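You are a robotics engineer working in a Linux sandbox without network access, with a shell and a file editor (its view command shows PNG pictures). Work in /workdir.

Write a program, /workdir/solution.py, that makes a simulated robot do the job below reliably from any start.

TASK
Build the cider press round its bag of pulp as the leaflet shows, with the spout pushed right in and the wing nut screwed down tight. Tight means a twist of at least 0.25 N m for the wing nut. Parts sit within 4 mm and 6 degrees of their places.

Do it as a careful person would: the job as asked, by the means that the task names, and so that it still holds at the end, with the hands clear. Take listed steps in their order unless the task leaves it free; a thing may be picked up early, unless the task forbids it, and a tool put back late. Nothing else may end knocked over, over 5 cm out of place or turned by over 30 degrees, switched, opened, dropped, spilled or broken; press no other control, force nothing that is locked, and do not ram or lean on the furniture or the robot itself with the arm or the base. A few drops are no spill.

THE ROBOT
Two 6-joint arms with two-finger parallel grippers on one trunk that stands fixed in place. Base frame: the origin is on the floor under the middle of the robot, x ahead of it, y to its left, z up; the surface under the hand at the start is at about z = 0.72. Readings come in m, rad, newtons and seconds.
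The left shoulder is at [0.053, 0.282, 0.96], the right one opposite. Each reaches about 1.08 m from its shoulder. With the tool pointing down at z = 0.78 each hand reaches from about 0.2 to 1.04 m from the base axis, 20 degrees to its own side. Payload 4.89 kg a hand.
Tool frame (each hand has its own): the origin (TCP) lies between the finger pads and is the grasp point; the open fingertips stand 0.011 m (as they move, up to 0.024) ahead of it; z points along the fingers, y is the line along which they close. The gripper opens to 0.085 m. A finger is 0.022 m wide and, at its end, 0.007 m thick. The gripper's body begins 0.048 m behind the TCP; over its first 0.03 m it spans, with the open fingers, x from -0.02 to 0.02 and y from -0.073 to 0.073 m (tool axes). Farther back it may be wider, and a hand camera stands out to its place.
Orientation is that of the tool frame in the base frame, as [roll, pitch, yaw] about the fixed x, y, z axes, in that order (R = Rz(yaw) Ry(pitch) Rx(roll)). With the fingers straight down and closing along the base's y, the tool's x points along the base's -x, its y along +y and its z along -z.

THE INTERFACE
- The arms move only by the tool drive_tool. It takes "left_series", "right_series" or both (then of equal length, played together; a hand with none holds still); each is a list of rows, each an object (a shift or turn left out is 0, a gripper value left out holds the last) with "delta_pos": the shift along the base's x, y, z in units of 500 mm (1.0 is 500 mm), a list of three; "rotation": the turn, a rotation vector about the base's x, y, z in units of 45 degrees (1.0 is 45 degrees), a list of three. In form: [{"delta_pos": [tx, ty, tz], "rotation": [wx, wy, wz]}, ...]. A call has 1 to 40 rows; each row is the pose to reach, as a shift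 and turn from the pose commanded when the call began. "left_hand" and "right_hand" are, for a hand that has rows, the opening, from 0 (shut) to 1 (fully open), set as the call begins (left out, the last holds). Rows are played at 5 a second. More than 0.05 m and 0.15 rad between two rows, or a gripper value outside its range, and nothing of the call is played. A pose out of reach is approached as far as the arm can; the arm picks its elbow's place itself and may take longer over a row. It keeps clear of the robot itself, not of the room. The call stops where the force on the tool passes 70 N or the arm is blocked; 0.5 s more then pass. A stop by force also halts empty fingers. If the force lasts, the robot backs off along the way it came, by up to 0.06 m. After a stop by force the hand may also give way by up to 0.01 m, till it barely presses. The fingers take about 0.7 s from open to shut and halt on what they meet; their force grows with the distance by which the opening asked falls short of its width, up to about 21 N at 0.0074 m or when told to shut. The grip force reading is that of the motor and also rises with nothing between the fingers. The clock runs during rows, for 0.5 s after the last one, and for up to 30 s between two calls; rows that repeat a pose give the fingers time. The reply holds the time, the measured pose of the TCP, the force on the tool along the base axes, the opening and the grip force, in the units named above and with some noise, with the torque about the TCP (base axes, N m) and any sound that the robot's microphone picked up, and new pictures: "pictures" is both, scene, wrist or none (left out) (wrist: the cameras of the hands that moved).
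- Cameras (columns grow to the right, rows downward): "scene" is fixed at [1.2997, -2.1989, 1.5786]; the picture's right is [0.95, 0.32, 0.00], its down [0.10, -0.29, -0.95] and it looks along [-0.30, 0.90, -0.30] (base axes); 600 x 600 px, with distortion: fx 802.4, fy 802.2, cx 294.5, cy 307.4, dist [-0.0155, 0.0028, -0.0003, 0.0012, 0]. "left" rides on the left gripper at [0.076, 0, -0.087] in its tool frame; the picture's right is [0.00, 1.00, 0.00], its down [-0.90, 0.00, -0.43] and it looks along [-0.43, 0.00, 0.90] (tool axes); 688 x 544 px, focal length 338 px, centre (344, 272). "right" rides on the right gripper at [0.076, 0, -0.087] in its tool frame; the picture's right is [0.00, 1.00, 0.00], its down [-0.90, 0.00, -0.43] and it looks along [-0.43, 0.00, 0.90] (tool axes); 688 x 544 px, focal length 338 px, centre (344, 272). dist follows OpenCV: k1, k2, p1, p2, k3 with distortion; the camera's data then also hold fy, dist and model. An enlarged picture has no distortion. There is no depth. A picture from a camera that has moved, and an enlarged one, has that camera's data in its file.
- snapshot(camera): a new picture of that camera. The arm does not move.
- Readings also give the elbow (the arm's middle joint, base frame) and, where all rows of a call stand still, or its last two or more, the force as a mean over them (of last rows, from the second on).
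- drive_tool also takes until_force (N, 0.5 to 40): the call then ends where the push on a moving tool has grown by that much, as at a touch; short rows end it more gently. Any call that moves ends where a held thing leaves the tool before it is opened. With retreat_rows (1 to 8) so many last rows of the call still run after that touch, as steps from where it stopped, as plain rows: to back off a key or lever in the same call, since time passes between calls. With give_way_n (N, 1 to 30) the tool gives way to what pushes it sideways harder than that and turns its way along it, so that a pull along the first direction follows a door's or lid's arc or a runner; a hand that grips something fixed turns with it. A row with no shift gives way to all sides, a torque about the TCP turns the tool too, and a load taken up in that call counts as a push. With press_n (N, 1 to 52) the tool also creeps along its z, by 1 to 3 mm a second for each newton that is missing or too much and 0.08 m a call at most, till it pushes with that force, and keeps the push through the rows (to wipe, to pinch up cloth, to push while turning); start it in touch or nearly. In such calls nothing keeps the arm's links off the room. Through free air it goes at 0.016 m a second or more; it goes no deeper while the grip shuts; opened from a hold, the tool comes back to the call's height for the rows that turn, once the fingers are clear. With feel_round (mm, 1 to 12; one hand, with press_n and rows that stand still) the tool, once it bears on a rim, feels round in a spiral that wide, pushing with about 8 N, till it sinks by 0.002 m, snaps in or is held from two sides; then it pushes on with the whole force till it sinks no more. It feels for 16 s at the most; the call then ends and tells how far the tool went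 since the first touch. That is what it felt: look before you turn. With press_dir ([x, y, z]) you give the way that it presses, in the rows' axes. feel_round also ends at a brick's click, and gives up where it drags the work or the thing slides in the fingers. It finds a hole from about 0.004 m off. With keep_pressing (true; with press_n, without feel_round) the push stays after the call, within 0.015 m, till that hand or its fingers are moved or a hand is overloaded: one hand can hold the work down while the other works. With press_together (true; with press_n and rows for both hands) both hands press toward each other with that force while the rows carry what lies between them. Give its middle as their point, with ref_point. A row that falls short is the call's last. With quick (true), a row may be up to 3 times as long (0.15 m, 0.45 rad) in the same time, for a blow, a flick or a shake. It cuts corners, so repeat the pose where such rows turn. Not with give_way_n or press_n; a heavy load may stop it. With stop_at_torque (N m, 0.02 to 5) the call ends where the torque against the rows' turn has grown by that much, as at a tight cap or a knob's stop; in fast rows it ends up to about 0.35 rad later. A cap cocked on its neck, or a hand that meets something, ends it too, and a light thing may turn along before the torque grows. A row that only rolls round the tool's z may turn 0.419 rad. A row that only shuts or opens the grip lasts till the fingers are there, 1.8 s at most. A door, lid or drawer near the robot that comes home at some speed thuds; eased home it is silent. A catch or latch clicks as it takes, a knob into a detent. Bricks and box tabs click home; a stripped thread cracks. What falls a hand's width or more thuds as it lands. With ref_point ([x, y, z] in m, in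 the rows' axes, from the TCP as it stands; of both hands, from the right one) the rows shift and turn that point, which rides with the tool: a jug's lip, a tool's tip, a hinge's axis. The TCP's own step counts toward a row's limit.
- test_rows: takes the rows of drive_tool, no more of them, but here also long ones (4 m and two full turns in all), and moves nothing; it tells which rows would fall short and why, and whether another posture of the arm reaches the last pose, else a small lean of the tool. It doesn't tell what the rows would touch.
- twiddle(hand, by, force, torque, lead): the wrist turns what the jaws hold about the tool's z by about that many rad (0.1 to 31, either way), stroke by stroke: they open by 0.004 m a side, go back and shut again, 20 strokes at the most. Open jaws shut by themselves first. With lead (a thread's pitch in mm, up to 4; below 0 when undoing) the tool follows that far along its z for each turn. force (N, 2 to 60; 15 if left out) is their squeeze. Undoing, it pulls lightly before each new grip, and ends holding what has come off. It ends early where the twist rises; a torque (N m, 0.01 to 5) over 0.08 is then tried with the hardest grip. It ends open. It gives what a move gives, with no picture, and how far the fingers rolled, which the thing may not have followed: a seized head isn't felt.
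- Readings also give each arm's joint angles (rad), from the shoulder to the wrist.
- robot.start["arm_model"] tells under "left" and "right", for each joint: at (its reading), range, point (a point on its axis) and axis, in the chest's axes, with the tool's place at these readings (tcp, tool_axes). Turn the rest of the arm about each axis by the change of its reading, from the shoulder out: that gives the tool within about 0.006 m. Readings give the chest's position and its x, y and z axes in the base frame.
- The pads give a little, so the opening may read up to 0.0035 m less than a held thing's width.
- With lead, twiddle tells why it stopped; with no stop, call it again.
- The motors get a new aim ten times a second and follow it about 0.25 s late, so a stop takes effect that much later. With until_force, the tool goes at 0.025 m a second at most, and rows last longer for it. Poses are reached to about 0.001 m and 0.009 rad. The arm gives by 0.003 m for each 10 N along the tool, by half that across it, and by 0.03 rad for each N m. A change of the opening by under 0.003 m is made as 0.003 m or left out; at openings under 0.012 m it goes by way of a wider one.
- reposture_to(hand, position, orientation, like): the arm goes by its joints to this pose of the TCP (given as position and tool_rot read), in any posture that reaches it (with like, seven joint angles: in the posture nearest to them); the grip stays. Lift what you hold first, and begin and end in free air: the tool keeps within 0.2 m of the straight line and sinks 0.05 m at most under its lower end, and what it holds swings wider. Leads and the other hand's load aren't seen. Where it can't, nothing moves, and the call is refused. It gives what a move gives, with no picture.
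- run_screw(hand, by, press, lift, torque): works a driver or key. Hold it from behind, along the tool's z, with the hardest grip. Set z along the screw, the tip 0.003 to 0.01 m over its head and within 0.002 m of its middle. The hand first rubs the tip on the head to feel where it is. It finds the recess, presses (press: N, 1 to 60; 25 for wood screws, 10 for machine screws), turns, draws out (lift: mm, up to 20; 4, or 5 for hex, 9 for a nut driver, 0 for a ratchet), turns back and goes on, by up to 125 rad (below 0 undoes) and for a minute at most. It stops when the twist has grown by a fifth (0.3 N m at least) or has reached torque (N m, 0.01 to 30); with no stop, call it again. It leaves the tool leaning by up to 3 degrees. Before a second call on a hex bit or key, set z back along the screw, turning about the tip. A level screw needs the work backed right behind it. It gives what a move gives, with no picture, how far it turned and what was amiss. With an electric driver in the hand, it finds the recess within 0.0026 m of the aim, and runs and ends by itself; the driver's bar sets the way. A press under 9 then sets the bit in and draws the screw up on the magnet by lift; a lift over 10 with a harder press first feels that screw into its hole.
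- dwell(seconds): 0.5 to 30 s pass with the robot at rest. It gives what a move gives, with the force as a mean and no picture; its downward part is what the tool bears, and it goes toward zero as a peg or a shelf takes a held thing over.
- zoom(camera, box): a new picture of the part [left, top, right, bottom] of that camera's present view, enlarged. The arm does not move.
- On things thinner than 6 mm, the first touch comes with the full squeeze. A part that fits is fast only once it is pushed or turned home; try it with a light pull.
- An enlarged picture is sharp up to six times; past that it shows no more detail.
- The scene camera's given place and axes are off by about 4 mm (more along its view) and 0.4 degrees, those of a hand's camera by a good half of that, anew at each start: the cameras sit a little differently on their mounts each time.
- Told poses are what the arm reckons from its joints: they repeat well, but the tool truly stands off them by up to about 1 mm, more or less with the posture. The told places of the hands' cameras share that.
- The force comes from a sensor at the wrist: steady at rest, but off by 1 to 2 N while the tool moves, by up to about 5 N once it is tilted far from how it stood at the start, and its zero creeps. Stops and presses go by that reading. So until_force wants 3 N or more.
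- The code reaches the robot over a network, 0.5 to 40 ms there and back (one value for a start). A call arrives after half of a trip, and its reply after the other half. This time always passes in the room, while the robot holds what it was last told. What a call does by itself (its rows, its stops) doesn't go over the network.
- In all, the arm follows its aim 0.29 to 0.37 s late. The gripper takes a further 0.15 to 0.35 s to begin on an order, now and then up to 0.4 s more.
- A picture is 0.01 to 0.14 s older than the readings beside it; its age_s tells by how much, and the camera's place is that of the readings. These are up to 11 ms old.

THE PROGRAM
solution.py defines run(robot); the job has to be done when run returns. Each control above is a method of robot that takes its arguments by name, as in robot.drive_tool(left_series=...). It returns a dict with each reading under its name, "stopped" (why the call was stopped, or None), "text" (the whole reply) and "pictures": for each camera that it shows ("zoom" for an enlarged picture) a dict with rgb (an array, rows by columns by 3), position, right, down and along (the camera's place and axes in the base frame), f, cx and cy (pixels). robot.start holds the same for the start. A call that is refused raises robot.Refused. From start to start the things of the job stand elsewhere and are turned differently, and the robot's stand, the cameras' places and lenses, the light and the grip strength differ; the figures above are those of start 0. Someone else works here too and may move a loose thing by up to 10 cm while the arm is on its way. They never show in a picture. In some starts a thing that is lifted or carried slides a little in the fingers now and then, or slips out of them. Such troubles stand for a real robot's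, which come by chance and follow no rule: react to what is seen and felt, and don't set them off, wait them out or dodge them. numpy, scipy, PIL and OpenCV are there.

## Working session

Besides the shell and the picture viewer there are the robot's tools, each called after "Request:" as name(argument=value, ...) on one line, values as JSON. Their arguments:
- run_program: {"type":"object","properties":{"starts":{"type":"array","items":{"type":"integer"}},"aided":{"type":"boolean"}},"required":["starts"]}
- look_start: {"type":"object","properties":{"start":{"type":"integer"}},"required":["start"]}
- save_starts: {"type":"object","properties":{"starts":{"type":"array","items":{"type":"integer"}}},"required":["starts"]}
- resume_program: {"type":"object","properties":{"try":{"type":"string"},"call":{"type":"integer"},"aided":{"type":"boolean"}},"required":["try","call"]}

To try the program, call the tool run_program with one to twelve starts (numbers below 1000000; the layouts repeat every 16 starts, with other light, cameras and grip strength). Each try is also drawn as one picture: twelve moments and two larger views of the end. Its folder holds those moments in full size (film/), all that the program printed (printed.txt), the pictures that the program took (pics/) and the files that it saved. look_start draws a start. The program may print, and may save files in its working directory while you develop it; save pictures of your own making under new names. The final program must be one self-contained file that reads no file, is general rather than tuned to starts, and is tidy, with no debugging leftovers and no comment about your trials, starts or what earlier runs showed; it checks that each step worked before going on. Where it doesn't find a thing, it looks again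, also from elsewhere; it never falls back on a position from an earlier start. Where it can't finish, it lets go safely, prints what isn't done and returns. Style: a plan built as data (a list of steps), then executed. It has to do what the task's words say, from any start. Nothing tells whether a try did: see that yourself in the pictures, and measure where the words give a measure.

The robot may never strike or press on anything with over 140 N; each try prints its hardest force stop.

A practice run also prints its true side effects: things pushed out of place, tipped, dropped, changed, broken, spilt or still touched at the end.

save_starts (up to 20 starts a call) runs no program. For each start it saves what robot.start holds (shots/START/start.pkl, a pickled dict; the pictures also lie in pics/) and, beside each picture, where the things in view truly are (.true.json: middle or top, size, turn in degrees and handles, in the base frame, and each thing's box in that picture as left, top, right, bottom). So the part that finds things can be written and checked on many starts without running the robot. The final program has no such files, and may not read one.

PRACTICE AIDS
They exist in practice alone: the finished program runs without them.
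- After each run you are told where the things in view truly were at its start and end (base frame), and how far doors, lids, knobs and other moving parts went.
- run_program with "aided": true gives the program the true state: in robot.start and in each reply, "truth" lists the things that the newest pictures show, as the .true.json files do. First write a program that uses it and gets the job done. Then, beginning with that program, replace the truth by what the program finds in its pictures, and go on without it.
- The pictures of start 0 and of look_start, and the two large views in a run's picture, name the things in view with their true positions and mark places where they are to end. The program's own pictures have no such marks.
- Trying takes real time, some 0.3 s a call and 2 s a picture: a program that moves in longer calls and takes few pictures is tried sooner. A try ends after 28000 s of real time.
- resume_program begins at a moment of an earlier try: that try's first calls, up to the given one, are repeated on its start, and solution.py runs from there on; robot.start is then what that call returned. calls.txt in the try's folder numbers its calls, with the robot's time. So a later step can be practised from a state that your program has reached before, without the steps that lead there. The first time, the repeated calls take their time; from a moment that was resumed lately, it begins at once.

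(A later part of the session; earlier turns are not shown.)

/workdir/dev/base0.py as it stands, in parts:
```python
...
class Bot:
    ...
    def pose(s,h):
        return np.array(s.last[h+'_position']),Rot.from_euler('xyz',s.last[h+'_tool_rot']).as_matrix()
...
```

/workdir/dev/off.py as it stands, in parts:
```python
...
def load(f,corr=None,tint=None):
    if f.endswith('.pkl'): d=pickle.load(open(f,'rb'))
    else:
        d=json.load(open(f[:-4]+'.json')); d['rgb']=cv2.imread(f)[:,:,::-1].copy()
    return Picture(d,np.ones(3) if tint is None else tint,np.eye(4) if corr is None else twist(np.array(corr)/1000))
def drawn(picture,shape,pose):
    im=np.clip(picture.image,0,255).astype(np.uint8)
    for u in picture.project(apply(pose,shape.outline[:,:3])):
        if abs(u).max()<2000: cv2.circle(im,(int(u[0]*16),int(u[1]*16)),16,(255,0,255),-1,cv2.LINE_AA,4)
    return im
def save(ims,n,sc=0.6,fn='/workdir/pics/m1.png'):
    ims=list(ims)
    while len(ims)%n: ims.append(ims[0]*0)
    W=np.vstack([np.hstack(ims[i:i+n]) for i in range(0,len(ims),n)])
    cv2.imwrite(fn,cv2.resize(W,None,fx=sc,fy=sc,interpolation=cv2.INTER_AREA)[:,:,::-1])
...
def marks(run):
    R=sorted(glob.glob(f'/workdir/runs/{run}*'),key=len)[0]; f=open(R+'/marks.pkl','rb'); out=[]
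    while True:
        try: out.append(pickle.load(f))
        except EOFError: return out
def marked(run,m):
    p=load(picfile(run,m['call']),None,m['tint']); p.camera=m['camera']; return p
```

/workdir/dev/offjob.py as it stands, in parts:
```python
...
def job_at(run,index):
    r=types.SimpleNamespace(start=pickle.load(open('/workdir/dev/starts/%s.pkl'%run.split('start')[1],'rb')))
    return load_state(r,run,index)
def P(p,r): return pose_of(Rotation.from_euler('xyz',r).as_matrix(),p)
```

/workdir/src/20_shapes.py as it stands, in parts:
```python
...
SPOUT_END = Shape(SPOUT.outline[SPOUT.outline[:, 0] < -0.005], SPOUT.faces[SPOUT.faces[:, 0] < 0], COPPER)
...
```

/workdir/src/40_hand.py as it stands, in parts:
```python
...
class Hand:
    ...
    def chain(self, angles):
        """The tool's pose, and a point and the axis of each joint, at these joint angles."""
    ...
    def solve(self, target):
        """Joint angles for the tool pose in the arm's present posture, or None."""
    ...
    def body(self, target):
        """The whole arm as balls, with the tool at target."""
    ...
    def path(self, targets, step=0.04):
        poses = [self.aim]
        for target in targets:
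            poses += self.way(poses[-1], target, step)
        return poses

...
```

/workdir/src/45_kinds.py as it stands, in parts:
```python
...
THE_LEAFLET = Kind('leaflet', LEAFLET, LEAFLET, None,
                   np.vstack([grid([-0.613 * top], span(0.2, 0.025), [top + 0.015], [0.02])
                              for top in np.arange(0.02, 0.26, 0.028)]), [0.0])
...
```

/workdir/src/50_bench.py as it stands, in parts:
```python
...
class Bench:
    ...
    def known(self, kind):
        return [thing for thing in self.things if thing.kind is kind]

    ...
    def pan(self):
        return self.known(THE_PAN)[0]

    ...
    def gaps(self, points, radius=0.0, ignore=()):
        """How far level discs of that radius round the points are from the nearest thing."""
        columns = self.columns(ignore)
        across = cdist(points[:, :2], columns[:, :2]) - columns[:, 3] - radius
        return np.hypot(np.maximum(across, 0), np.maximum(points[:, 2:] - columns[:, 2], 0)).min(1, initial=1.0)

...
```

```bash
cd /workdir && for f in devtop r2 resume sum st ed show off offjob build; do echo "## $f"; cat dev/$f.py; done; cat dev/fz.sh
```

```text
## devtop
import pickle, os, time
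LOG = open('log.txt', 'a')
CALLS = [0]
def log(*a):
    print(f'[{CALLS[0]}]', *[np.round(x, 4).tolist() if isinstance(x, (np.ndarray, float, np.floating)) else x for x in a], file=LOG, flush=True)
def six(p, o=np.eye(4)):
    return np.round(difference(inv(o) @ p, np.eye(4)) * 1000, 1)
def trace(hand, options):
    r = hand.reading
    extra = [l for l in r['text'].split('\n') if not l.startswith(('left_', 'right_', 'chest', 'time_s', 'left joints', 'right joints', 'stopped in'))]
    print(f'[{CALLS[0]}]', 't', r['time_s'], hand.side, r[hand.side + '_position'], r[hand.side + '_tool_rot'], 'w', hand.width, 'F', hand.force.tolist(), 'M', hand.moment.tolist(), options, r['stopped'], extra, file=open('trace.txt', 'a'))
def mark(picture, shape, pose, tag):
    im = np.clip(picture.image, 0, 255).astype(np.uint8)
    for u in picture.project(apply(pose, shape.outline[:, :3])):
        if abs(u).max() < 2000: cv2.circle(im, (int(u[0] * 16), int(u[1] * 16)), 14, (255, 0, 255), -1, cv2.LINE_AA, 4)
    pickle.dump(dict(call=picture.call, tag=tag, camera=picture.camera, tint=picture.tint, pose=pose), open('marks.pkl', 'ab'))
    cv2.imwrite(f'm{CALLS[0]:03d}_{tag.replace(" ", "_")}.jpg', im[:, :, ::-1])
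class Counted:
    def __init__(s, robot): s.__dict__['r'] = robot; s.__dict__['start'] = robot.start; s.__dict__['Refused'] = robot.Refused
    def __getattr__(s, n):
        f = getattr(s.r, n)
        def g(**k):
            CALLS[0] += 1
            r = f(**k)
            if r.get('truth'): s.__dict__['truth'] = r['truth']
            return r
        return g


## r2
RESUME = None
def save_state(job, index):
    def th(t): return None if t is None else (t.kind.name, t.pose)
    d = dict(index=index, call=CALLS[0], table=job.table, ground=job.ground, things=[th(t) for t in job.things], built=[th(t) for t in job.built],
             hands=[{k: (th(v) if k == 'load' else v) for k, v in h.__dict__.items() if k not in ('robot', 'reading')} for h in job.hands],
             rest={k: v for k, v in job.__dict__.items() if k not in ('robot', 'hands', 'things', 'built', 'table', 'ground', 'lost')})
    pickle.dump(d, open('states.pkl', 'ab'))
    print(index, CALLS[0], PLAN[index].aim if index < len(PLAN) else 'end', file=open('steps.txt', 'a'))
def load_state(robot, run, index):
    f = open(f'/workdir/runs/{run}/states.pkl', 'rb')
    while True:
        d = pickle.load(f)
        if d['index'] == index: break
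    s = int(run.split('start')[1]); now = robot.start
    robot.__dict__['start'] = pickle.load(open(f'/workdir/dev/starts/{s}.pkl', 'rb'))
    job = Job(robot); kinds = {k.name: k for k in globals().values() if isinstance(k, Kind)}
    def th(t): return None if t is None else Thing(kinds[t[0]], t[1])
    job.table, job.ground, job.things, job.built = d['table'], d['ground'], [th(t) for t in d['things']], [th(t) for t in d['built']]
    job.__dict__.update(d['rest'])
    for h, v in zip(job.hands, d['hands']):
        h.__dict__.update(v); h.load = th(v['load']); h.reading = now
    CALLS[0] = d['call']
    return job
def begin(robot):
    robot = Counted(robot)
    if RESUME: return load_state(robot, *RESUME), RESUME[1]
    os.makedirs('/workdir/dev/starts', exist_ok=True)
    pickle.dump(dict(robot.start), open('/workdir/dev/starts/%s.pkl' % os.getcwd().split('start')[-1], 'wb'))
    return Job(robot), 0
def run(robot):
    import traceback
    job, first = begin(robot)
    try:
        for index, step in list(enumerate(PLAN))[first:]:
            save_state(job, index); log('==', step.aim)
            if not succeeds(job, step):
                log('FAILED', step.aim); print('FAILED', step.aim)
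                succeeds(job, Step('let go safely', Job.withdraw))
                return
        log('ALL DONE'); print('ALL DONE')
    except Exception:
        log('CRASH', traceback.format_exc()); print('CRASH')
## resume
# usage: resume.py RUN STEPINDEX [extra dev files]  -> builds solution.py, prints the call to resume from
import sys,glob,subprocess,os
R=sorted(glob.glob(f'/workdir/runs/{sys.argv[1]}*'),key=len)[0]; k=int(sys.argv[2])
subprocess.run(['python','/workdir/dev/build.py','dev','/workdir/dev/r2.py']+sys.argv[3:])
s=open('/workdir/solution.py').read().replace('RESUME = None',f'RESUME = ({os.path.basename(R)!r}, {k})'); open('/workdir/solution.py','w').write(s)
print(os.path.basename(R),[l for l in open(R+'/steps.txt') if l.startswith(f'{k} ')][0])
## sum
import sys,glob,re
for a in sys.argv[1:]:
  for R in sorted(glob.glob(f'/workdir/runs/{a}*')):
    step=''; print('##',R.split('/')[-1])
    L=open(R+'/log.txt').read().split('\n')
    for i,l in enumerate(L):
        if '] ==' in l: step=l.split('== ')[1]
        if re.search('SETBACK|FAILED|ALL DONE|CRASH|NOTE',l): print('  ',l[:170],'|',step)
        if 'CRASH' in l: print('\n'.join(x[:150] for x in L[-7:]))
## st
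import sys,glob,re,ast,collections,numpy as np
S=collections.defaultdict(list)
for a in sys.argv[1:]:
  for R in sorted(glob.glob(f'/workdir/runs/{a}*')):
    kind=''
    for l in open(R+'/log.txt'):
        w=l.split(); v=[ast.literal_eval(x) for x in re.findall(r'\[[-\d., e]+,[-\d., e]+\]',l)]
        if len(w)<3: continue
        if w[1]=='choice': kind=w[2]
        n=[float(x) for x in re.findall(r' (\d\.\d+)(?= |$)',l.split('[',2)[1])]
        if w[1]=='fingers':
            u=v[1] if n[1]>1.15*n[0] else v[0]; S['fit '+w[2]].append(max(n[:2]))
            if max(abs(u[0]),abs(u[2]))>2.5 or abs(u[4])>60: print(R.split('/')[-1],l.strip()[:150])
        if w[1]=='pan': S['pan with '+kind].append(n[0])
        if w[1] in('close','confirm'): S[w[1]+' '+w[2]].append(n[0])
        if w[1]=='nut': S['nut'].append(n[0])
        if w[1] in('view',): S['view'].append(n[0])
for k in sorted(S): print(k,len(S[k]),np.round(np.quantile(S[k],[0,0.1,0.5,1]),2))
## ed
def sub(f,*pairs):
    f='/workdir/'+f
    s=open(f).read()
    for a,b in pairs:
        assert a in s,(f,a)
        s=s.replace(a,b)
    open(f,'w').write(s)
def between(f,a,b,new):
    f='/workdir/'+f
    s=open(f).read(); i=s.index(a); j=s.index(b,i) if b else len(s)
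    open(f,'w').write(s[:i]+new+s[j:])
## show
import sys,glob,cv2,numpy as np
run,n,sc=sys.argv[1],int(sys.argv[2]),float(sys.argv[3])
R=sorted(glob.glob(f'/workdir/runs/{run}*'),key=len)[0]
fs=[f for p in sys.argv[4:] for f in sorted(glob.glob(f'{R}/{p}'))]
ims=[cv2.resize(cv2.imread(f),(688,544)) for f in fs]
for i,f in zip(ims,fs): cv2.putText(i,f.split('/')[-1][:-4],(8,30),0,1,(0,255,255),2)
while len(ims)%n: ims.append(ims[0]*0)
W=np.vstack([np.hstack(ims[i:i+n]) for i in range(0,len(ims),n)])
cv2.imwrite('/workdir/pics/m1.png',cv2.resize(W,None,fx=sc,fy=sc,interpolation=cv2.INTER_AREA)); print(len(fs),W.shape)
## off
import pickle,glob,time,os,json,sys
CALLS=[0]
exec(''.join(open(f).read() for f in sorted(glob.glob('/workdir/src/[1-4]*.py'))))
np.set_printoptions(suppress=True,precision=3,linewidth=200)
def six(p, o=np.eye(4)):
    return np.round(difference(inv(o) @ p, np.eye(4)) * 1000, 1)
def load(f,corr=None,tint=None):
    if f.endswith('.pkl'): d=pickle.load(open(f,'rb'))
    else:
        d=json.load(open(f[:-4]+'.json')); d['rgb']=cv2.imread(f)[:,:,::-1].copy()
    return Picture(d,np.ones(3) if tint is None else tint,np.eye(4) if corr is None else twist(np.array(corr)/1000))
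def drawn(picture,shape,pose):
    im=np.clip(picture.image,0,255).astype(np.uint8)
    for u in picture.project(apply(pose,shape.outline[:,:3])):
        if abs(u).max()<2000: cv2.circle(im,(int(u[0]*16),int(u[1]*16)),16,(255,0,255),-1,cv2.LINE_AA,4)
    return im
def save(ims,n,sc=0.6,fn='/workdir/pics/m1.png'):
    ims=list(ims)
    while len(ims)%n: ims.append(ims[0]*0)
    W=np.vstack([np.hstack(ims[i:i+n]) for i in range(0,len(ims),n)])
    cv2.imwrite(fn,cv2.resize(W,None,fx=sc,fy=sc,interpolation=cv2.INTER_AREA)[:,:,::-1])
def picfile(run,call):
    R=sorted(glob.glob(f'/workdir/runs/{run}*'),key=len)[0]
    calls=[int(l.split()[0]) for l in open(R+'/calls.txt') if l.split()[-1] in('zoom','snapshot')]
    fs=[f for f in sorted(glob.glob(R+'/pics/*.png'),key=lambda f:int(os.path.basename(f).split('_')[0])) if not os.path.basename(f).startswith('000')]
    return fs[calls.index(call)-len(calls)]
def marks(run):
    R=sorted(glob.glob(f'/workdir/runs/{run}*'),key=len)[0]; f=open(R+'/marks.pkl','rb'); out=[]
    while True:
        try: out.append(pickle.load(f))
        except EOFError: return out
def marked(run,m):
    p=load(picfile(run,m['call']),None,m['tint']); p.camera=m['camera']; return p
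## offjob
import pickle,glob,time,os,json,sys,types
import numpy as np
CALLS=[0]
_src=sorted(glob.glob('/workdir/src/*.py'))
exec(''.join(open(f).read() for f in _src))
exec(open('/workdir/dev/r2.py').read().split('def begin')[0])
np.set_printoptions(suppress=True,precision=3,linewidth=200)
def six(p, o=np.eye(4)): return np.round(difference(inv(o) @ p, np.eye(4)) * 1000, 1)
def log(*a): print(*[np.round(x, 3).tolist() if isinstance(x, (np.ndarray, float, np.floating)) else x for x in a])
def job_at(run,index):
    r=types.SimpleNamespace(start=pickle.load(open('/workdir/dev/starts/%s.pkl'%run.split('start')[1],'rb')))
    return load_state(r,run,index)
def P(p,r): return pose_of(Rotation.from_euler('xyz',r).as_matrix(),p)
## build
import sys,glob,re
parts=[open(f).read() for f in sorted(glob.glob('/workdir/src/*.py'))]
mode=sys.argv[1] if len(sys.argv)>1 else 'dev'
if mode=='final':
    text=''.join(l for l in ''.join(parts).splitlines(True) if not l.rstrip().endswith('#DEV'))
else:
    text=parts[0]+open('/workdir/dev/devtop.py').read()+''.join(parts[1:])
    for f in sys.argv[2:]: text+='\n\n'+open(f).read()
open('/workdir/solution.py','w').write(text)
compile(text,'solution.py','exec'); print(len(text.splitlines()),'lines')
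#!/bin/bash
# usage: fz.sh SEEDS [KIND]
export OMP_NUM_THREADS=1
(python /workdir/dev/fuzz.py "range(0,16,2)" "$1" $2 > /tmp/f0.txt 2>&1 &  python /workdir/dev/fuzz.py "range(1,16,2)" "$1" $2 > /tmp/f1.txt 2>&1; wait); cat /tmp/f0.txt /tmp/f1.txt | grep -v "ok gap 0.0[6-9].*\[\] \|ok gap 0.1.*\[\] " | cut -c1-200;  cat /tmp/f0.txt /tmp/f1.txt | wc -l
```

View /workdir/pics/m1.png

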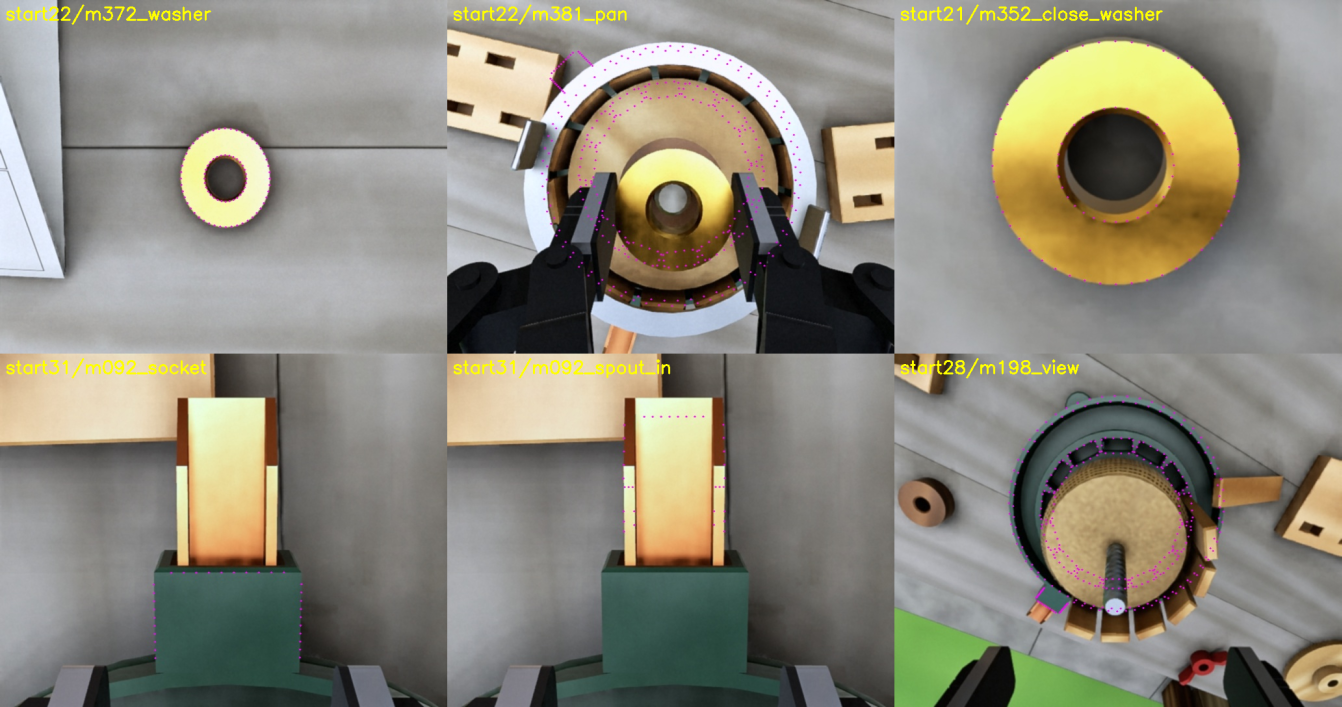

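```bash
cd /workdir && python dev/sum.py 019; grep -n "^\[35[0-6]\]" runs/019_start21/trace.txt | cut -c1-700; grep -n "blocked" runs/019_start21/trace.txt | cut -c1-600 | head
```

```text
## 019_start20
   [70] SETBACK the spout did not come up with the fingers | push the spout into its socket
   [528] ALL DONE | take the hands clear
## 019_start21
   [355] SETBACK the fingers met something on their way to the washer | slip the washer on the spindle
   [366] SETBACK the fingers met something on their way to the washer | slip the washer on the spindle
   [377] SETBACK the fingers met something on their way to the washer | slip the washer on the spindle
   [388] SETBACK the fingers met something on their way to the washer | slip the washer on the spindle
   [399] SETBACK the fingers met something on their way to the washer | slip the washer on the spindle
   [399] FAILED slip the washer on the spindle | slip the washer on the spindle
## 019_start22
   [358] SETBACK the washer slipped from the right hand | slip the washer on the spindle
   [381] SETBACK the pan is not where it was | slip the washer on the spindle
   [390] SETBACK the pan is not where it was | slip the washer on the spindle
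   [399] SETBACK the pan is not where it was | slip the washer on the spindle
   [408] SETBACK the pan is not where it was | slip the washer on the spindle
   [408] FAILED slip the washer on the spindle | slip the washer on the spindle
## 019_start25
   [343] SETBACK the block did not come up with the fingers | slip the block on the spindle
   [523] ALL DONE | take the hands clear
## 019_start26
   [302] SETBACK the stave slipped from the right hand | stand stave 13 in its pocket
   [578] ALL DONE | take the hands clear
## 019_start27
   [115] SETBACK the stave slipped from the right hand | stand stave 2 in its pocket
   [369] SETBACK the hoop did not come up with the fingers | put the hoop over the staves
   [439] SETBACK the washer slipped from the left hand | slip the washer on the spindle
   [614] ALL DONE | take the hands clear
## 019_start28
   [193] SETBACK the stave slipped from the left hand | stand stave 7 in its pocket
   [342] CRASH Traceback (most recent call last): | stand stave 14 in its pocket
  File "solution.py", line 1482, in stave_for
    to_staves = cdist(bases, [stave.pose[:2, 3] for stave in staves])
    raise ValueError('XB must be a 2-dimensional array.')
ValueError: XB must be a 2-dimensional array.


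## 019_start31
   [57] NOTE room 0.9677 right [0.0, 0.0, 0.0, 0.0, 0.0, -150.0] | push the spout into its socket
   [92] SETBACK the spout is not in its socket | push the spout into its socket
   [135] SETBACK the spout could not be found | push the spout into its socket
   [178] SETBACK the spout could not be found | push the spout into its socket
   [221] SETBACK the spout could not be found | push the spout into its socket
   [264] SETBACK the spout could not be found | push the spout into its socket
   [264] FAILED push the spout into its socket | push the spout into its socket
247:[350] t 792.9 right [0.38, -0.5459, 1.1998] [3.14, 0.0, -3.142] w 0.0655 F [-0.37, 0.08, 0.81] M [-0.01, -0.04, 0.02] {} None []
248:[351] t 800.5 left [0.4299, -0.3496, 0.814] [-3.14, -0.248, -2.625] w 0.0581 F [1.3, -0.1, 0.2] M [0.04, 0.17, -0.03] {'left_hand': 0.6823529411764706} None []
249:[353] t 801.9 left [0.4221, -0.3539, 0.7848] [-3.14, -0.248, -2.616] w 0.0581 F [1.6, -0.1, 0.3] M [0.04, 0.21, -0.02] {} None []
250:[354] t 804.4 left [0.4268, -0.3569, 0.7985] [-3.115, -0.243, -2.616] w 0.0581 F [1.4, 0.4, -0.2] M [-0.06, 0.2, -0.07] {'until_force': 6} stopped in row 7 (left hand): the arm was blocked (forearm on something outside); the commanded pose is now the measured one ['the left forearm leant on something, up to 81 N', 'hardest press of base, trunk or arm so far: 80 N', 'stops so far: 1']
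251:[355] t 805.6 left [0.4278, -0.3506, 0.8148] [3.138, -0.249, -2.619] w 0.0581 F [1.8, -0.2, -0.8] M [0.04, 0.26, -0.07] {} None ['hardest press of base, trunk or arm so far: 80 N', 'stops so far: 1']
252:[356] t 807.1 left [0.428, -0.3502, 0.8548] [3.136, -0.248, -2.62] w 0.0581 F [1.4, -0.3, -0.1] M [0.05, 0.18, -0.07] {} None ['hardest press of base, trunk or arm so far: 80 N', 'stops so far: 1']
250:[354] t 804.4 left [0.4268, -0.3569, 0.7985] [-3.115, -0.243, -2.616] w 0.0581 F [1.4, 0.4, -0.2] M [-0.06, 0.2, -0.07] {'until_force': 6} stopped in row 7 (left hand): the arm was blocked (forearm on something outside); the commanded pose is now the measured one ['the left forearm leant on something, up to 81 N', 'hardest press of base, trunk or arm so far: 80 N', 'stops so far: 1']
259:[365] t 834.5 left [0.4261, -0.3567, 0.7981] [-3.117, -0.25, -2.59] w 0.0581 F [1.4, 0.2, -0.1] M [-0.03, 0.17, -0.04] {'until_force': 6} stopped in row 7 (left hand): the arm was blocked (forearm on something outside); the commanded pose is now the measured one ['the left forearm leant on something, up to 81 N', 'hardest press of base, trunk or arm so far: 81 N', 'stops so far: 2']
268:[376] t 864.0 left [0.4268, -0.356, 0.798] [-3.119, -0.248, -2.59] w 0.0581 F [1.8, -0.3, -0.1] M [0.06, 0.22, -0.08] {'until_force': 6} stopped in row 6 (left hand): the arm was blocked (forearm on something outside); the commanded pose is now the measured one ['the left forearm leant on something, up to 81 N', 'hardest press of base, trunk or arm so far: 81 N', 'stops so far: 3']
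277:[387] t 893.6 left [0.4259, -0.3564, 0.7976] [-3.119, -0.246, -2.593] w 0.0581 F [1.6, -0.7, 0.2] M [0.11, 0.22, -0.09] {'until_force': 6} stopped in row 6 (left hand): the arm was blocked (forearm on something outside); the commanded pose is now the measured one ['the left forearm leant on something, up to 81 N', 'hardest press of base, trunk or arm so far: 81 N', 'stops so far: 4']
286:[398] t 922.4 left [0.426, -0.3572, 0.7866] [-3.119, -0.244, -2.592] w 0.0581 F [1.2, -0.5, -1.3] M [0.05, 0.14, -0.05] {'until_force': 6} stopped in row 7 (left hand): the arm was blocked (forearm on something outside); the commanded pose is now the measured one ['the left forearm leant on something, up to 81 N', 'hardest press of base, trunk or arm so far: 81 N', 'stops so far: 5']
```

```bash
cd /workdir && ls runs/019_start21 | grep -v "^m[0-9]" ; ls runs/019_start21/film; grep -n "^\[35[0-4]\]" runs/019_start21/log.txt | cut -c1-250; cat dev/g2.py; cat dev/fuzz.py
```

```text
calls.txt
film
film.png
log.txt
marks.pkl
pics
printed.txt
solution.py
states.pkl
steps.txt
trace.txt
00_0s.png
01_43s.png
02_70s.png
03_110s.png
04_167s.png
05_213s.png
06_304s.png
07_380s.png
08_528s.png
09_726s.png
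10_815s.png
11_932s.png
168:[352] close washer 0.8625 [-2.7, -0.0, 0.0, -0.0, -0.0, -0.0]
import sys; sys.path.insert(0,'/workdir/dev')
from fuzz import *
def plot(job,title):
    im=np.full((420,620,3),255,np.uint8); S=560
    px=lambda p:(int((0.4-p[1])*S),int((0.95-p[0])*S))
    for x,y,top,r in job.columns(): cv2.circle(im,px((x,y)),max(1,int(r*S)),(int(255-top*900),120,int(top*900)),1)
    for h in job.hands:
        for x,y,z,r in h.body(h.aim): cv2.circle(im,px((x,y)),int(r*S),(200,200,200),1)
    cv2.putText(im,title,(5,20),0,0.6,(0,0,0),1); return im
ims=[plot(dry(l,s,THE_PAN),f'{l} {s}') for l,s in eval(sys.argv[1])]
while len(ims)%3: ims.append(ims[0]*0)
cv2.imwrite('/workdir/pics/m1.png',cv2.resize(np.vstack([np.hstack(ims[k:k+3]) for k in range(0,len(ims),3)]),None,fx=0.8,fy=0.8,interpolation=cv2.INTER_AREA))
# kinematic dry run of the plan on the layouts, with random moves of one thing
import sys; sys.path.insert(0,'/workdir/dev')
import offjob as J
from offjob import *
POS=pickle.load(open('/workdir/dev/pos.pkl','rb'))
NOTES=[]; LEAF=pickle.load(open('/workdir/dev/leaf.pkl','rb'))
J.log=lambda *a: NOTES.append(a) if str(a[0]).startswith(('NOTE','SETBACK')) else None
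J.mark=J.trace=lambda *a:None
class FP:
    def support(s,*a): return 1.0
    def best(s,shape,poses,slack): return poses[len(poses)//2]
    def fit(s,shape,guess,*a,**k): return guess
J.settled=lambda p,k,g,d,find_turn=False:g
J.in_fingers=lambda p,k,t,g:(t@g,1.0)
def play(self,poses,width=None,**o):
    job=self.job; oth=job.other(self); r=dict(self.reading)
    B=oth.body(oth.aim)
    for p in poses[::3]+poses[-1:]:
        if self.solve(p) is None: NOTES.append(('UNREACH',self.side,p[:3,3].round(3).tolist())); break
        job.gap=min(job.gap,job.apart(self.body(p),B))
    self.aim=poses[-1]; r[self.side+'_position']=self.aim[:3,3]; r[self.side+'_tool_rot']=Rotation.from_matrix(self.aim[:3,:3]).as_euler('xyz')
    if width is not None: r[self.side+'_width']=max(width,0.0)
    if self.load is not None: r[self.side+'_width']=self.load.kind.width
    r['stopped']=None; self.reading=r
Hand.play=play; Hand.look=lambda s,p=None:FP(); Hand.holds=lambda s:True
def lower(self,hand,seat,mouth,force=5): hand.move(seat@inv(hand.load.pose)); return 0.0
Handler.lower=lower
def push(self,hand,force):
    self.pan.pose=self.pan.pose@shift(-0.005); hand.move(self.pan.pose@SPOUT_SEAT@inv(hand.load.pose)); self.let_go(hand); return self.pan.pose@SPOUT_SEAT
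Job.push_spout=push
def stroke(self,hand):
    hand.move(shift(z=-0.006)@hand.aim@hand.load.pose@turn(z=-(hand.roll(hand.aim)+np.pi/2))@inv(hand.load.pose)); return (hand.aim@hand.load.pose)[2,3]-self.table<0.226
Job.stroke=stroke
_b=Job.brace_pan
def brace(s,p):
    c=s.backstop(p,s.spout_tools(inv(p.load.pose))); a=wrapped(np.arctan2(*(inv(s.pan.pose)@c.pose@shift(z=fingertip(0)))[1::-1,3])-np.pi)
    if abs(a)>0.1 or c.rating<0.5: NOTES.append(('brace',round(float(a),1),round(float(c.rating),2)))
    return _b(s,p)
Job.brace_pan=brace
Bench.survey=lambda s,*k:None; Bench.count_staves=lambda s:None
_p=Handler.pass_on
def pass_on(s,t,su): NOTES.append(('relay',t.kind.name)); return _p(s,t,su)
Handler.pass_on=pass_on
def layout(l,rng):
    st=pickle.load(open(f'/workdir/shots/{l}/start.pkl','rb')); l%=16
    job=Job(types.SimpleNamespace(start=st,Refused=KeyError)); job.gap=9
    for h in job.hands: h.job=job
    T={}
    for f in glob.glob(f'/workdir/shots/{l}/pics/*.true.json'):
        d=json.load(open(f)); d=d if isinstance(d,list) else d.get('things',d)
        for t in d: T[(t['name'],tuple(t['centre']))]=t
    Z=lambda p,a:shift(p[0],p[1],0.72)@turn(z=a)
    st=[t for t in T.values() if 'stave' in t['name']]
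    for t in T.values():
        a=np.radians(t['yaw'])
        if 'pan' in t['name']: job.things.append(Thing(THE_PAN,Z(t['centre'],a-np.pi/2)@shift(-0.0128)))
        if 'hoop' in t['name']: job.things.append(Thing(THE_HOOP,Z(t['centre'],a)))
        if 'stave' in t['name']: job.things.append(Thing(A_STAVE,Z(t['centre'],a)@shift(z=0.006)))
    S=job.known(A_STAVE); my=np.mean([s.pose[1,3] for s in S])
    for g in ([s for s in S if s.pose[1,3]<my],[s for s in S if s.pose[1,3]>my]):
        p=Z(np.mean([s.pose[:3,3] for s in g],0),heading(g[0].pose)); x=np.array([(inv(p)@s.pose)[0,3] for s in g])
        job.things.append(Thing(A_RACK,p@shift((x.min()+x.max())/2)))
    for n,k in (('plate',THE_PLATE),('block',THE_BLOCK),('washer',THE_WASHER),('nut',THE_NUT),('spout',THE_SPOUT)):
        p=POS[(n,l)]; a=heading(p)
        if n=='nut': a=rng.uniform(0,6.28)
        if n=='spout': a+=np.pi*rng.integers(2)
        if (n,l)==('washer',6): p=shift(0.76,-0.25)
        job.things.append(Thing(k,Z(p[:3,3],a)))
    p=LEAF[l]; job.things.append(Thing(THE_LEAFLET,Z(p[:3,3]-(0,0.02,0),0.0) if l not in (2,10) else Z((0.33,-0.47),0)))
    job.ground=cv2.convexHull(np.float32([t.pose[:2,3] for t in job.things]))
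    return job
def disturb(job,rng,kind):
    t=job.known(kind)[0]; old=t.pose
    for _ in range(200):
        a=rng.uniform(0,6.28); d=rng.uniform(0.05,0.1); t.pose=shift(d*np.cos(a),d*np.sin(a))@old
        b=moved_balls(t.pose,kind.columns)
        if job.gaps(b[:,:3]*(1,1,0),b[:,3:],[t]).min()>0.002 and t.pose[0,3]+kind.radius<POS_EDGE(job): return (t.pose-old)[:2,3].round(3).tolist()
    t.pose=old
POS_EDGE=lambda job:job.ground[:,0,0].max()+0.07
def dry(l,seed=0,kind=None,only=None):
    rng=np.random.default_rng(seed*100+l); job=layout(l,rng); NOTES.clear(); t=time.time()
    mv=kind and disturb(job,rng,kind); res='ok'
    for s in PLAN[5:only]:
        try: s.action(job,*s.arguments)
        except Setback as e: res=f'FAIL {s.aim}: {e}'; break
    print(l,seed,kind and kind.name,mv,res,'gap %.3f'%job.gap,[[x.tolist() if hasattr(x,'tolist') else x for x in n] for n in NOTES],'%.0fs'%(time.time()-t),flush=True)
    return job
if __name__=='__main__':
    for l in eval(sys.argv[1]):
        for seed in eval(sys.argv[2]): dry(l,seed,*eval('['+sys.argv[3]+']') if len(sys.argv)>3 else ())
```

View /workdir/runs/019_start21/film.png

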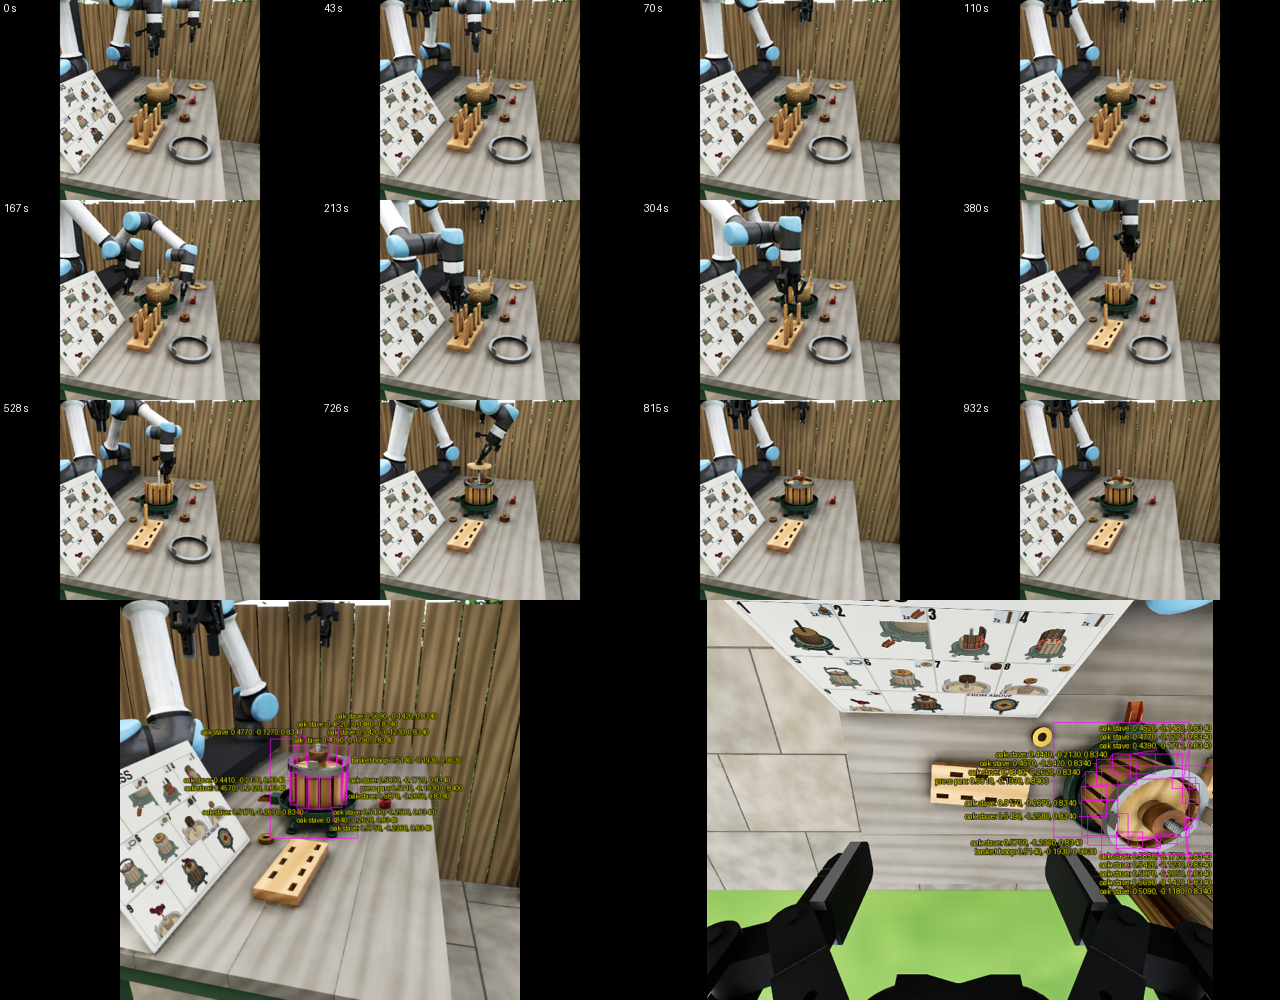

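```bash
cd /workdir && cat > dev/a1.py <<'E'
import sys; sys.path.insert(0,'/workdir/dev')
from offjob import *
job=job_at('019_start21',23)
h=job.hands[0]
T=P([0.4268,-0.3569,0.785],[-3.14,-0.248,-2.616])
tool,piv,ax=h.chain(h.solve(T))
print(piv,ax,h.solve(T))
B=h.body(T)
g=job.gaps(B[:,:3])-B[:,3]
print(np.c_[B,g][:50:3])
print(job.pan.pose[:3,3], job.known(THE_LEAFLET)[0].pose[:3,3])
E
python dev/a1.py; grep -n "^ *354 " runs/019_start21/calls.txt
```

```text
[[ 0.06   0.42   0.96 ]
 [-0.048  0.335  0.96 ]
 [ 0.288  0.12   1.157]
 [ 0.516 -0.17   1.023]
 [ 0.416 -0.248  1.023]
 [ 0.457 -0.339  0.923]] [[ 0.     0.    -1.   ]
 [ 0.785  0.619  0.   ]
 [ 0.785  0.619  0.   ]
 [-0.785 -0.619 -0.   ]
 [ 0.619 -0.785 -0.034]
 [ 0.212  0.125  0.969]] [0.903 1.09  0.828 1.884 1.325 1.425]
[[-0.048  0.335  0.96   0.06   0.475]
 [ 0.03   0.237  1.026  0.06   0.431]
 [ 0.109  0.139  1.091  0.06   0.416]
 [ 0.188  0.041  1.157  0.06   0.345]
 [ 0.21   0.059  1.157  0.06   0.34 ]
 [ 0.243  0.085  1.157  0.06   0.334]
 [ 0.277  0.111  1.157  0.06   0.328]
 [ 0.313  0.088  1.142  0.05   0.295]
 [ 0.389 -0.009  1.097  0.05   0.176]
 [ 0.465 -0.105  1.053  0.05   0.08 ]
 [ 0.516 -0.17   1.023  0.055  0.009]
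 [ 0.483 -0.196  1.023  0.055  0.012]
 [ 0.449 -0.222  1.023  0.055  0.035]
 [ 0.416 -0.248  1.023  0.055  0.068]
 [ 0.425 -0.269  1.001  0.055  0.049]
 [ 0.439 -0.299  0.967  0.055  0.024]
 [ 0.452 -0.329  0.934  0.055  0.016]]
[ 0.515 -0.192  0.72 ] [ 0.357 -0.579  0.72 ]
354:354 804.4 s drive_tool
```

```bash
cd /workdir && for r in 018_start3 019_start22 019_start26 019_start27 019_start28; do echo "## $r"; grep -B2 -A1 "left the tool" runs/$r/trace.txt | cut -c1-330; done; cat runs/019_start28/printed.txt | head; python - <<'E'
import json,glob
f=sorted(glob.glob('/workdir/shots/12/pics/*.true.json'))
print(f)
d=json.load(open(f[0])); print(json.dumps(d)[:900])
E
```

```text
## 018_start3
[344] t 717.8 right [0.7838, -0.5213, 0.7656] [3.14, 0.002, -1.274] w 0.0041 F [0.19, 0.1, 0.06] M [-0.09, -0.02, 0.14] {'right_hand': 0.0} None []
[345] t 719.7 right [0.7842, -0.5213, 0.7959] [-3.135, 0.002, -1.278] w 0.0041 F [-0.7, 0.3, -4.3] M [0.0, -0.42, -0.01] {} None []
[347] t 721.6 right [0.7837, -0.5216, 0.9393] [-3.138, -0.002, -1.278] w 0.0 F [0.2, 0.4, -0.8] M [-0.1, 0.01, -0.02] {} stopped in row 5 (right hand): the held thing left the tool; the commanded pose is now the measured one []
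[348] t 722.8 right [0.7837, -0.5215, 0.9394] [-3.138, -0.002, -1.278] w 0.0 F [-0.12, 0.33, -0.55] M [-0.1, -0.06, -0.01] {} None []
## 019_start22
[355] t 769.0 right [0.3455, -0.27, 0.7478] [3.135, -0.503, -2.878] w 0.0416 F [3.6, 3.86, -0.58] M [-0.48, 0.46, 0.19] {'right_hand': 0.0} None []
[356] t 770.8 right [0.3456, -0.2702, 0.7781] [3.135, -0.503, -2.878] w 0.0416 F [3.7, 3.1, -2.9] M [-0.39, 0.54, 0.09] {} None []
[357] t 772.2 right [0.3459, -0.27, 0.9054] [3.14, -0.495, -2.878] w 0.0079 F [3.6, 2.8, -1.6] M [-0.38, 0.55, 0.07] {} stopped in row 4 (right hand): the held thing left the tool; the commanded pose is now the measured one []
[358] t 773.5 right [0.3457, -0.27, 0.9056] [3.14, -0.498, -2.878] w 0.0 F [3.54, 3.08, -1.5] M [-0.4, 0.53, 0.09] {} None []
## 019_start26
[299] t 657.7 right [0.58, -0.3631, 0.8601] [-3.138, 0.003, -1.576] w 0.03 F [-0.4, 0.6, 0.0] M [-0.09, -0.06, 0.0] {'until_force': 6} None []
[300] t 659.0 right [0.58, -0.3631, 0.8601] [-3.138, 0.003, -1.576] w 0.01 F [-0.51, 0.49, 0.24] M [-0.07, -0.09, 0.0] {'right_hand': 0.0} None []
[301] t 660.6 right [0.5795, -0.3634, 0.8898] [-3.138, 0.003, -1.576] w 0.0 F [-1.3, 0.3, -1.1] M [-0.06, -0.18, -0.02] {} stopped in row 6 (right hand): the held thing left the tool; the commanded pose is now the measured one []
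[302] t 661.9 right [0.5796, -0.3633, 0.8896] [-3.138, 0.003, -1.576] w 0.0 F [-1.21, 0.45, -0.97] M [-0.07, -0.17, -0.03] {} None []
## 019_start27
[112] t 240.2 right [0.6049, -0.3548, 0.8598] [-3.138, -0.007, 1.981] w 0.0295 F [0.3, -1.6, 0.6] M [0.22, 0.04, 0.0] {'until_force': 6} None []
[113] t 241.5 right [0.6049, -0.3548, 0.8597] [-3.14, -0.007, 1.981] w 0.01 F [0.3, -1.6, 0.74] M [0.27, 0.01, 0.01] {'right_hand': 0.0} None []
[114] t 243.2 right [0.6048, -0.355, 0.8904] [-3.14, -0.007, 1.981] w 0.0 F [0.5, -0.6, -0.6] M [0.1, 0.08, 0.0] {} stopped in row 6 (right hand): the held thing left the tool; the commanded pose is now the measured one []
[115] t 244.5 right [0.6048, -0.355, 0.8904] [-3.138, -0.007, 1.981] w 0.0 F [0.39, -0.57, -0.66] M [0.08, 0.05, -0.01] {} None []
--
[436] t 950.1 left [0.7631, -0.0383, 0.7451] [-3.14, -0.005, -3.114] w 0.058 F [-0.1, 0.0, 0.2] M [-0.01, -0.02, 0.0] {'until_force': 6} None []
[437] t 952.3 left [0.7631, -0.0381, 0.7448] [-3.136, -0.003, -3.114] w 0.0408 F [-0.2, -0.18, 0.13] M [-0.01, -0.03, 0.0] {'left_hand': 0.0} None []
[438] t 954.0 left [0.7631, -0.0386, 0.775] [-3.136, -0.002, -3.114] w 0.0305 F [-0.6, -0.4, -0.4] M [0.05, -0.1, -0.01] {} stopped in row 6 (left hand): the held thing left the tool; the commanded pose is now the measured one []
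[439] t 955.2 left [0.7631, -0.0386, 0.7749] [-3.136, -0.002, -3.114] w 0.0 F [-0.5, -0.46, -0.4] M [0.08, -0.05, 0.0] {} None []
## 019_start28
[190] t 415.6 left [0.5626, 0.2286, 0.86] [-3.141, -0.005, 1.735] w 0.01 F [0.0, -0.05, 0.52] M [-0.01, 0.01, 0.0] {'left_hand': 0.0} None []
[191] t 417.5 left [0.562, 0.2283, 0.8903] [-3.141, -0.005, 1.737] w 0.01 F [0.1, -0.1, -0.8] M [0.01, 0.02, -0.01] {} None []
[192] t 422.6 left [0.5934, -0.0022, 1.1351] [3.136, 0.002, -2.639] w 0.0 F [0.2, 0.4, -0.3] M [-0.07, 0.05, 0.0] {} stopped in row 23 (left hand): the held thing left the tool; the commanded pose is now the measured one ['heard: thud']
[193] t 423.8 left [0.5936, -0.0021, 1.135] [3.138, 0.002, -2.641] w 0.0 F [0.24, 0.2, -0.15] M [-0.01, 0.06, -0.01] {} None []
Setback while trying to stand stave 7 in its pocket: the stave slipped from the left hand.
CRASH
['/workdir/shots/12/pics/000_left.true.json', '/workdir/shots/12/pics/000_right.true.json', '/workdir/shots/12/pics/000_scene.true.json']
{"time_s": 0.0, "things": [{"name": "press pan", "centre": [0.69, -0.114, 0.84], "size": [0.23, 0.255, 0.241], "yaw": 78.0, "tilt": 0, "foot_top_z": [0.72, 0.961], "box": [0, 137, 111, 332]}, {"name": "oak stave", "centre": [0.63, -0.535, 0.79], "size": [0.01, 0.027, 0.128], "yaw": 179.0, "tilt": 0, "foot_top_z": [0.726, 0.854]}, {"name": "oak stave", "centre": [0.631, -0.477, 0.79], "size": [0.01, 0.027, 0.128], "yaw": 179.0, "tilt": 0, "foot_top_z": [0.726, 0.854]}, {"name": "oak stave", "centre": [0.631, -0.419, 0.79], "size": [0.01, 0.027, 0.128], "yaw": 179.0, "tilt": 0, "foot_top_z": [0.726, 0.854]}, {"name": "oak stave", "centre": [0.632, -0.361, 0.79], "size": [0.01, 0.027, 0.128], "yaw": 179.0, "tilt": 0, "foot_top_z": [0.726, 0.854]}, {"name": "oak stave", "centre":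 [0.574, -0.505, 0.79], "size": [0.01, 0.027, 0.128], "yaw": 179.0, "tilt": 0, "foot_top_z": [0.726, 0.854]}, {"na
```

```bash
cd /workdir && grep -H "spout \[\|pushed\|socket 0\|socket 1" runs/01[6-9]*/log.txt | grep -v "close\|spot\|choice\|fingers" | grep "spout \[\|pushed" | cut -c6-210; cat > dev/a2.py <<'E'
import sys; sys.path.insert(0,'/workdir/dev')
from off import *
ims=[]
for R in sorted(glob.glob('/workdir/runs/01[6-9]*')):
    run=R.split('/')[-1]
    if not os.path.exists(R+'/marks.pkl'): continue
    for m in marks(run):
        if m['tag']=='spout in':
            p=marked(run,m); im=drawn(p,SPOUT_END,m['pose']); cv2.putText(im,run[2:],(5,40),0,1.2,(255,255,0),2); ims.append(im[:420,150:540])
save(ims,6,0.6)
E
python dev/a2.py
```

```text
016_start1/log.txt:[94] pushed [7.7, 1.1, 0.5, 1.7, 27.0, -5.3] [-1.546, -0.8123, 0.7] stopped in row 40 (right hand): the force on the tool changed by as much as was asked; the commanded pose now lies on 
016_start1/log.txt:[98] spout [1.0, 0.0, 0.0, -0.0, 0.0, -0.6] 1.0
016_start2/log.txt:[82] pushed [6.7, 0.5, -0.9, -3.5, 11.5, -3.0] [1.1757, 0.3842, -2.7] stopped in row 36 (right hand): the force on the tool changed by as much as was asked; the commanded pose now lies o
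016_start2/log.txt:[86] spout [2.3, -0.2, -0.0, -0.0, -0.0, 4.1] 0.9118
016_start3/log.txt:[80] lower spout [-0.1, -0.1, 0.0, 4.6, 3.7, -1.5] [-0.1, 0.0, 0.9]
018_start3/log.txt:[81] pushed [5.4, 0.1, -1.0, 2.6, 7.9, 1.3] [0.6821, -1.1112, -5.0] stopped in row 38 (right hand): the force on the tool changed by as much as was asked; the commanded pose now lies on 
018_start3/log.txt:[84] spout [-0.3, -0.1, -0.0, -0.0, -0.0, -0.0] 1.0
018_start7/log.txt:[83] pushed [15.8, 0.1, -2.7, 6.6, 19.7, -6.9] [38.0485, 0.1843, -0.6] None
018_start7/log.txt:[86] spout [2.3, -0.3, 0.0, -0.0, 0.0, 14.1] 0.5294
019_start20/log.txt:[97] pushed [8.6, 2.2, 0.4, -1.4, 29.0, -4.7] [1.5735, -0.6739, -1.2] stopped in row 40 (right hand): the force on the tool changed by as much as was asked; the commanded pose now lies 
019_start20/log.txt:[100] spout [-0.3, 0.2, 0.0, 0.0, 0.0, -2.0] 0.8235
019_start21/log.txt:[78] pushed [8.8, 0.6, -1.5, 6.0, 20.1, 3.9] [0.251, -3.0161, -2.4] stopped in row 40 (right hand): the force on the tool changed by as much as was asked; the commanded pose now lies on
019_start21/log.txt:[81] spout [1.9, -0.4, -0.0, -0.0, -0.0, 5.4] 1.0
019_start22/log.txt:[81] pushed [17.1, 1.6, 1.9, -1.4, 35.2, -5.0] [45.9039, -1.8039, -4.8] None
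019_start22/log.txt:[84] spout [1.8, 0.3, -0.0, 0.0, -0.0, -13.5] 0.8235
019_start25/log.txt:[83] pushed [4.8, 0.1, -1.5, 0.7, 17.1, -5.5] [1.3371, 0.7086, -2.8] stopped in row 37 (left hand): the force on the tool changed by as much as was asked; the commanded pose now lies on
019_start25/log.txt:[86] spout [-0.6, 0.2, -0.0, 0.0, -0.0, 0.1] 1.0
019_start26/log.txt:[98] pushed [16.2, 0.6, 2.1, -1.4, 44.8, -4.2] [44.7816, -1.2997, -7.7] None
019_start26/log.txt:[101] spout [1.4, 0.0, -0.0, -0.0, -0.0, -4.3] 0.8235
019_start27/log.txt:[86] pushed [5.3, 0.5, -1.0, 3.7, 16.6, 3.7] [1.6558, -1.8837, -2.5] stopped in row 37 (right hand): the force on the tool changed by as much as was asked; the commanded pose now lies o
019_start27/log.txt:[89] spout [1.6, -0.5, -0.0, -0.0, -0.0, 11.0] 1.0
019_start28/log.txt:[77] pushed [4.8, 1.5, -0.2, -0.7, 8.7, -6.5] [2.4907, -1.6176, -0.5] stopped in row 39 (right hand): the force on the tool changed by as much as was asked; the commanded pose now lies 
019_start28/log.txt:[80] spout [0.6, 0.3, 0.0, -0.0, 0.0, -6.6] 1.0
019_start31/log.txt:[89] pushed [14.9, -0.3, 0.1, 6.3, 34.6, -0.4] [48.9635, -3.0022, 4.2] None
019_start31/log.txt:[92] spout [4.1, -0.1, -0.0, 0.0, -0.0, -2.1] 0.3529
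```

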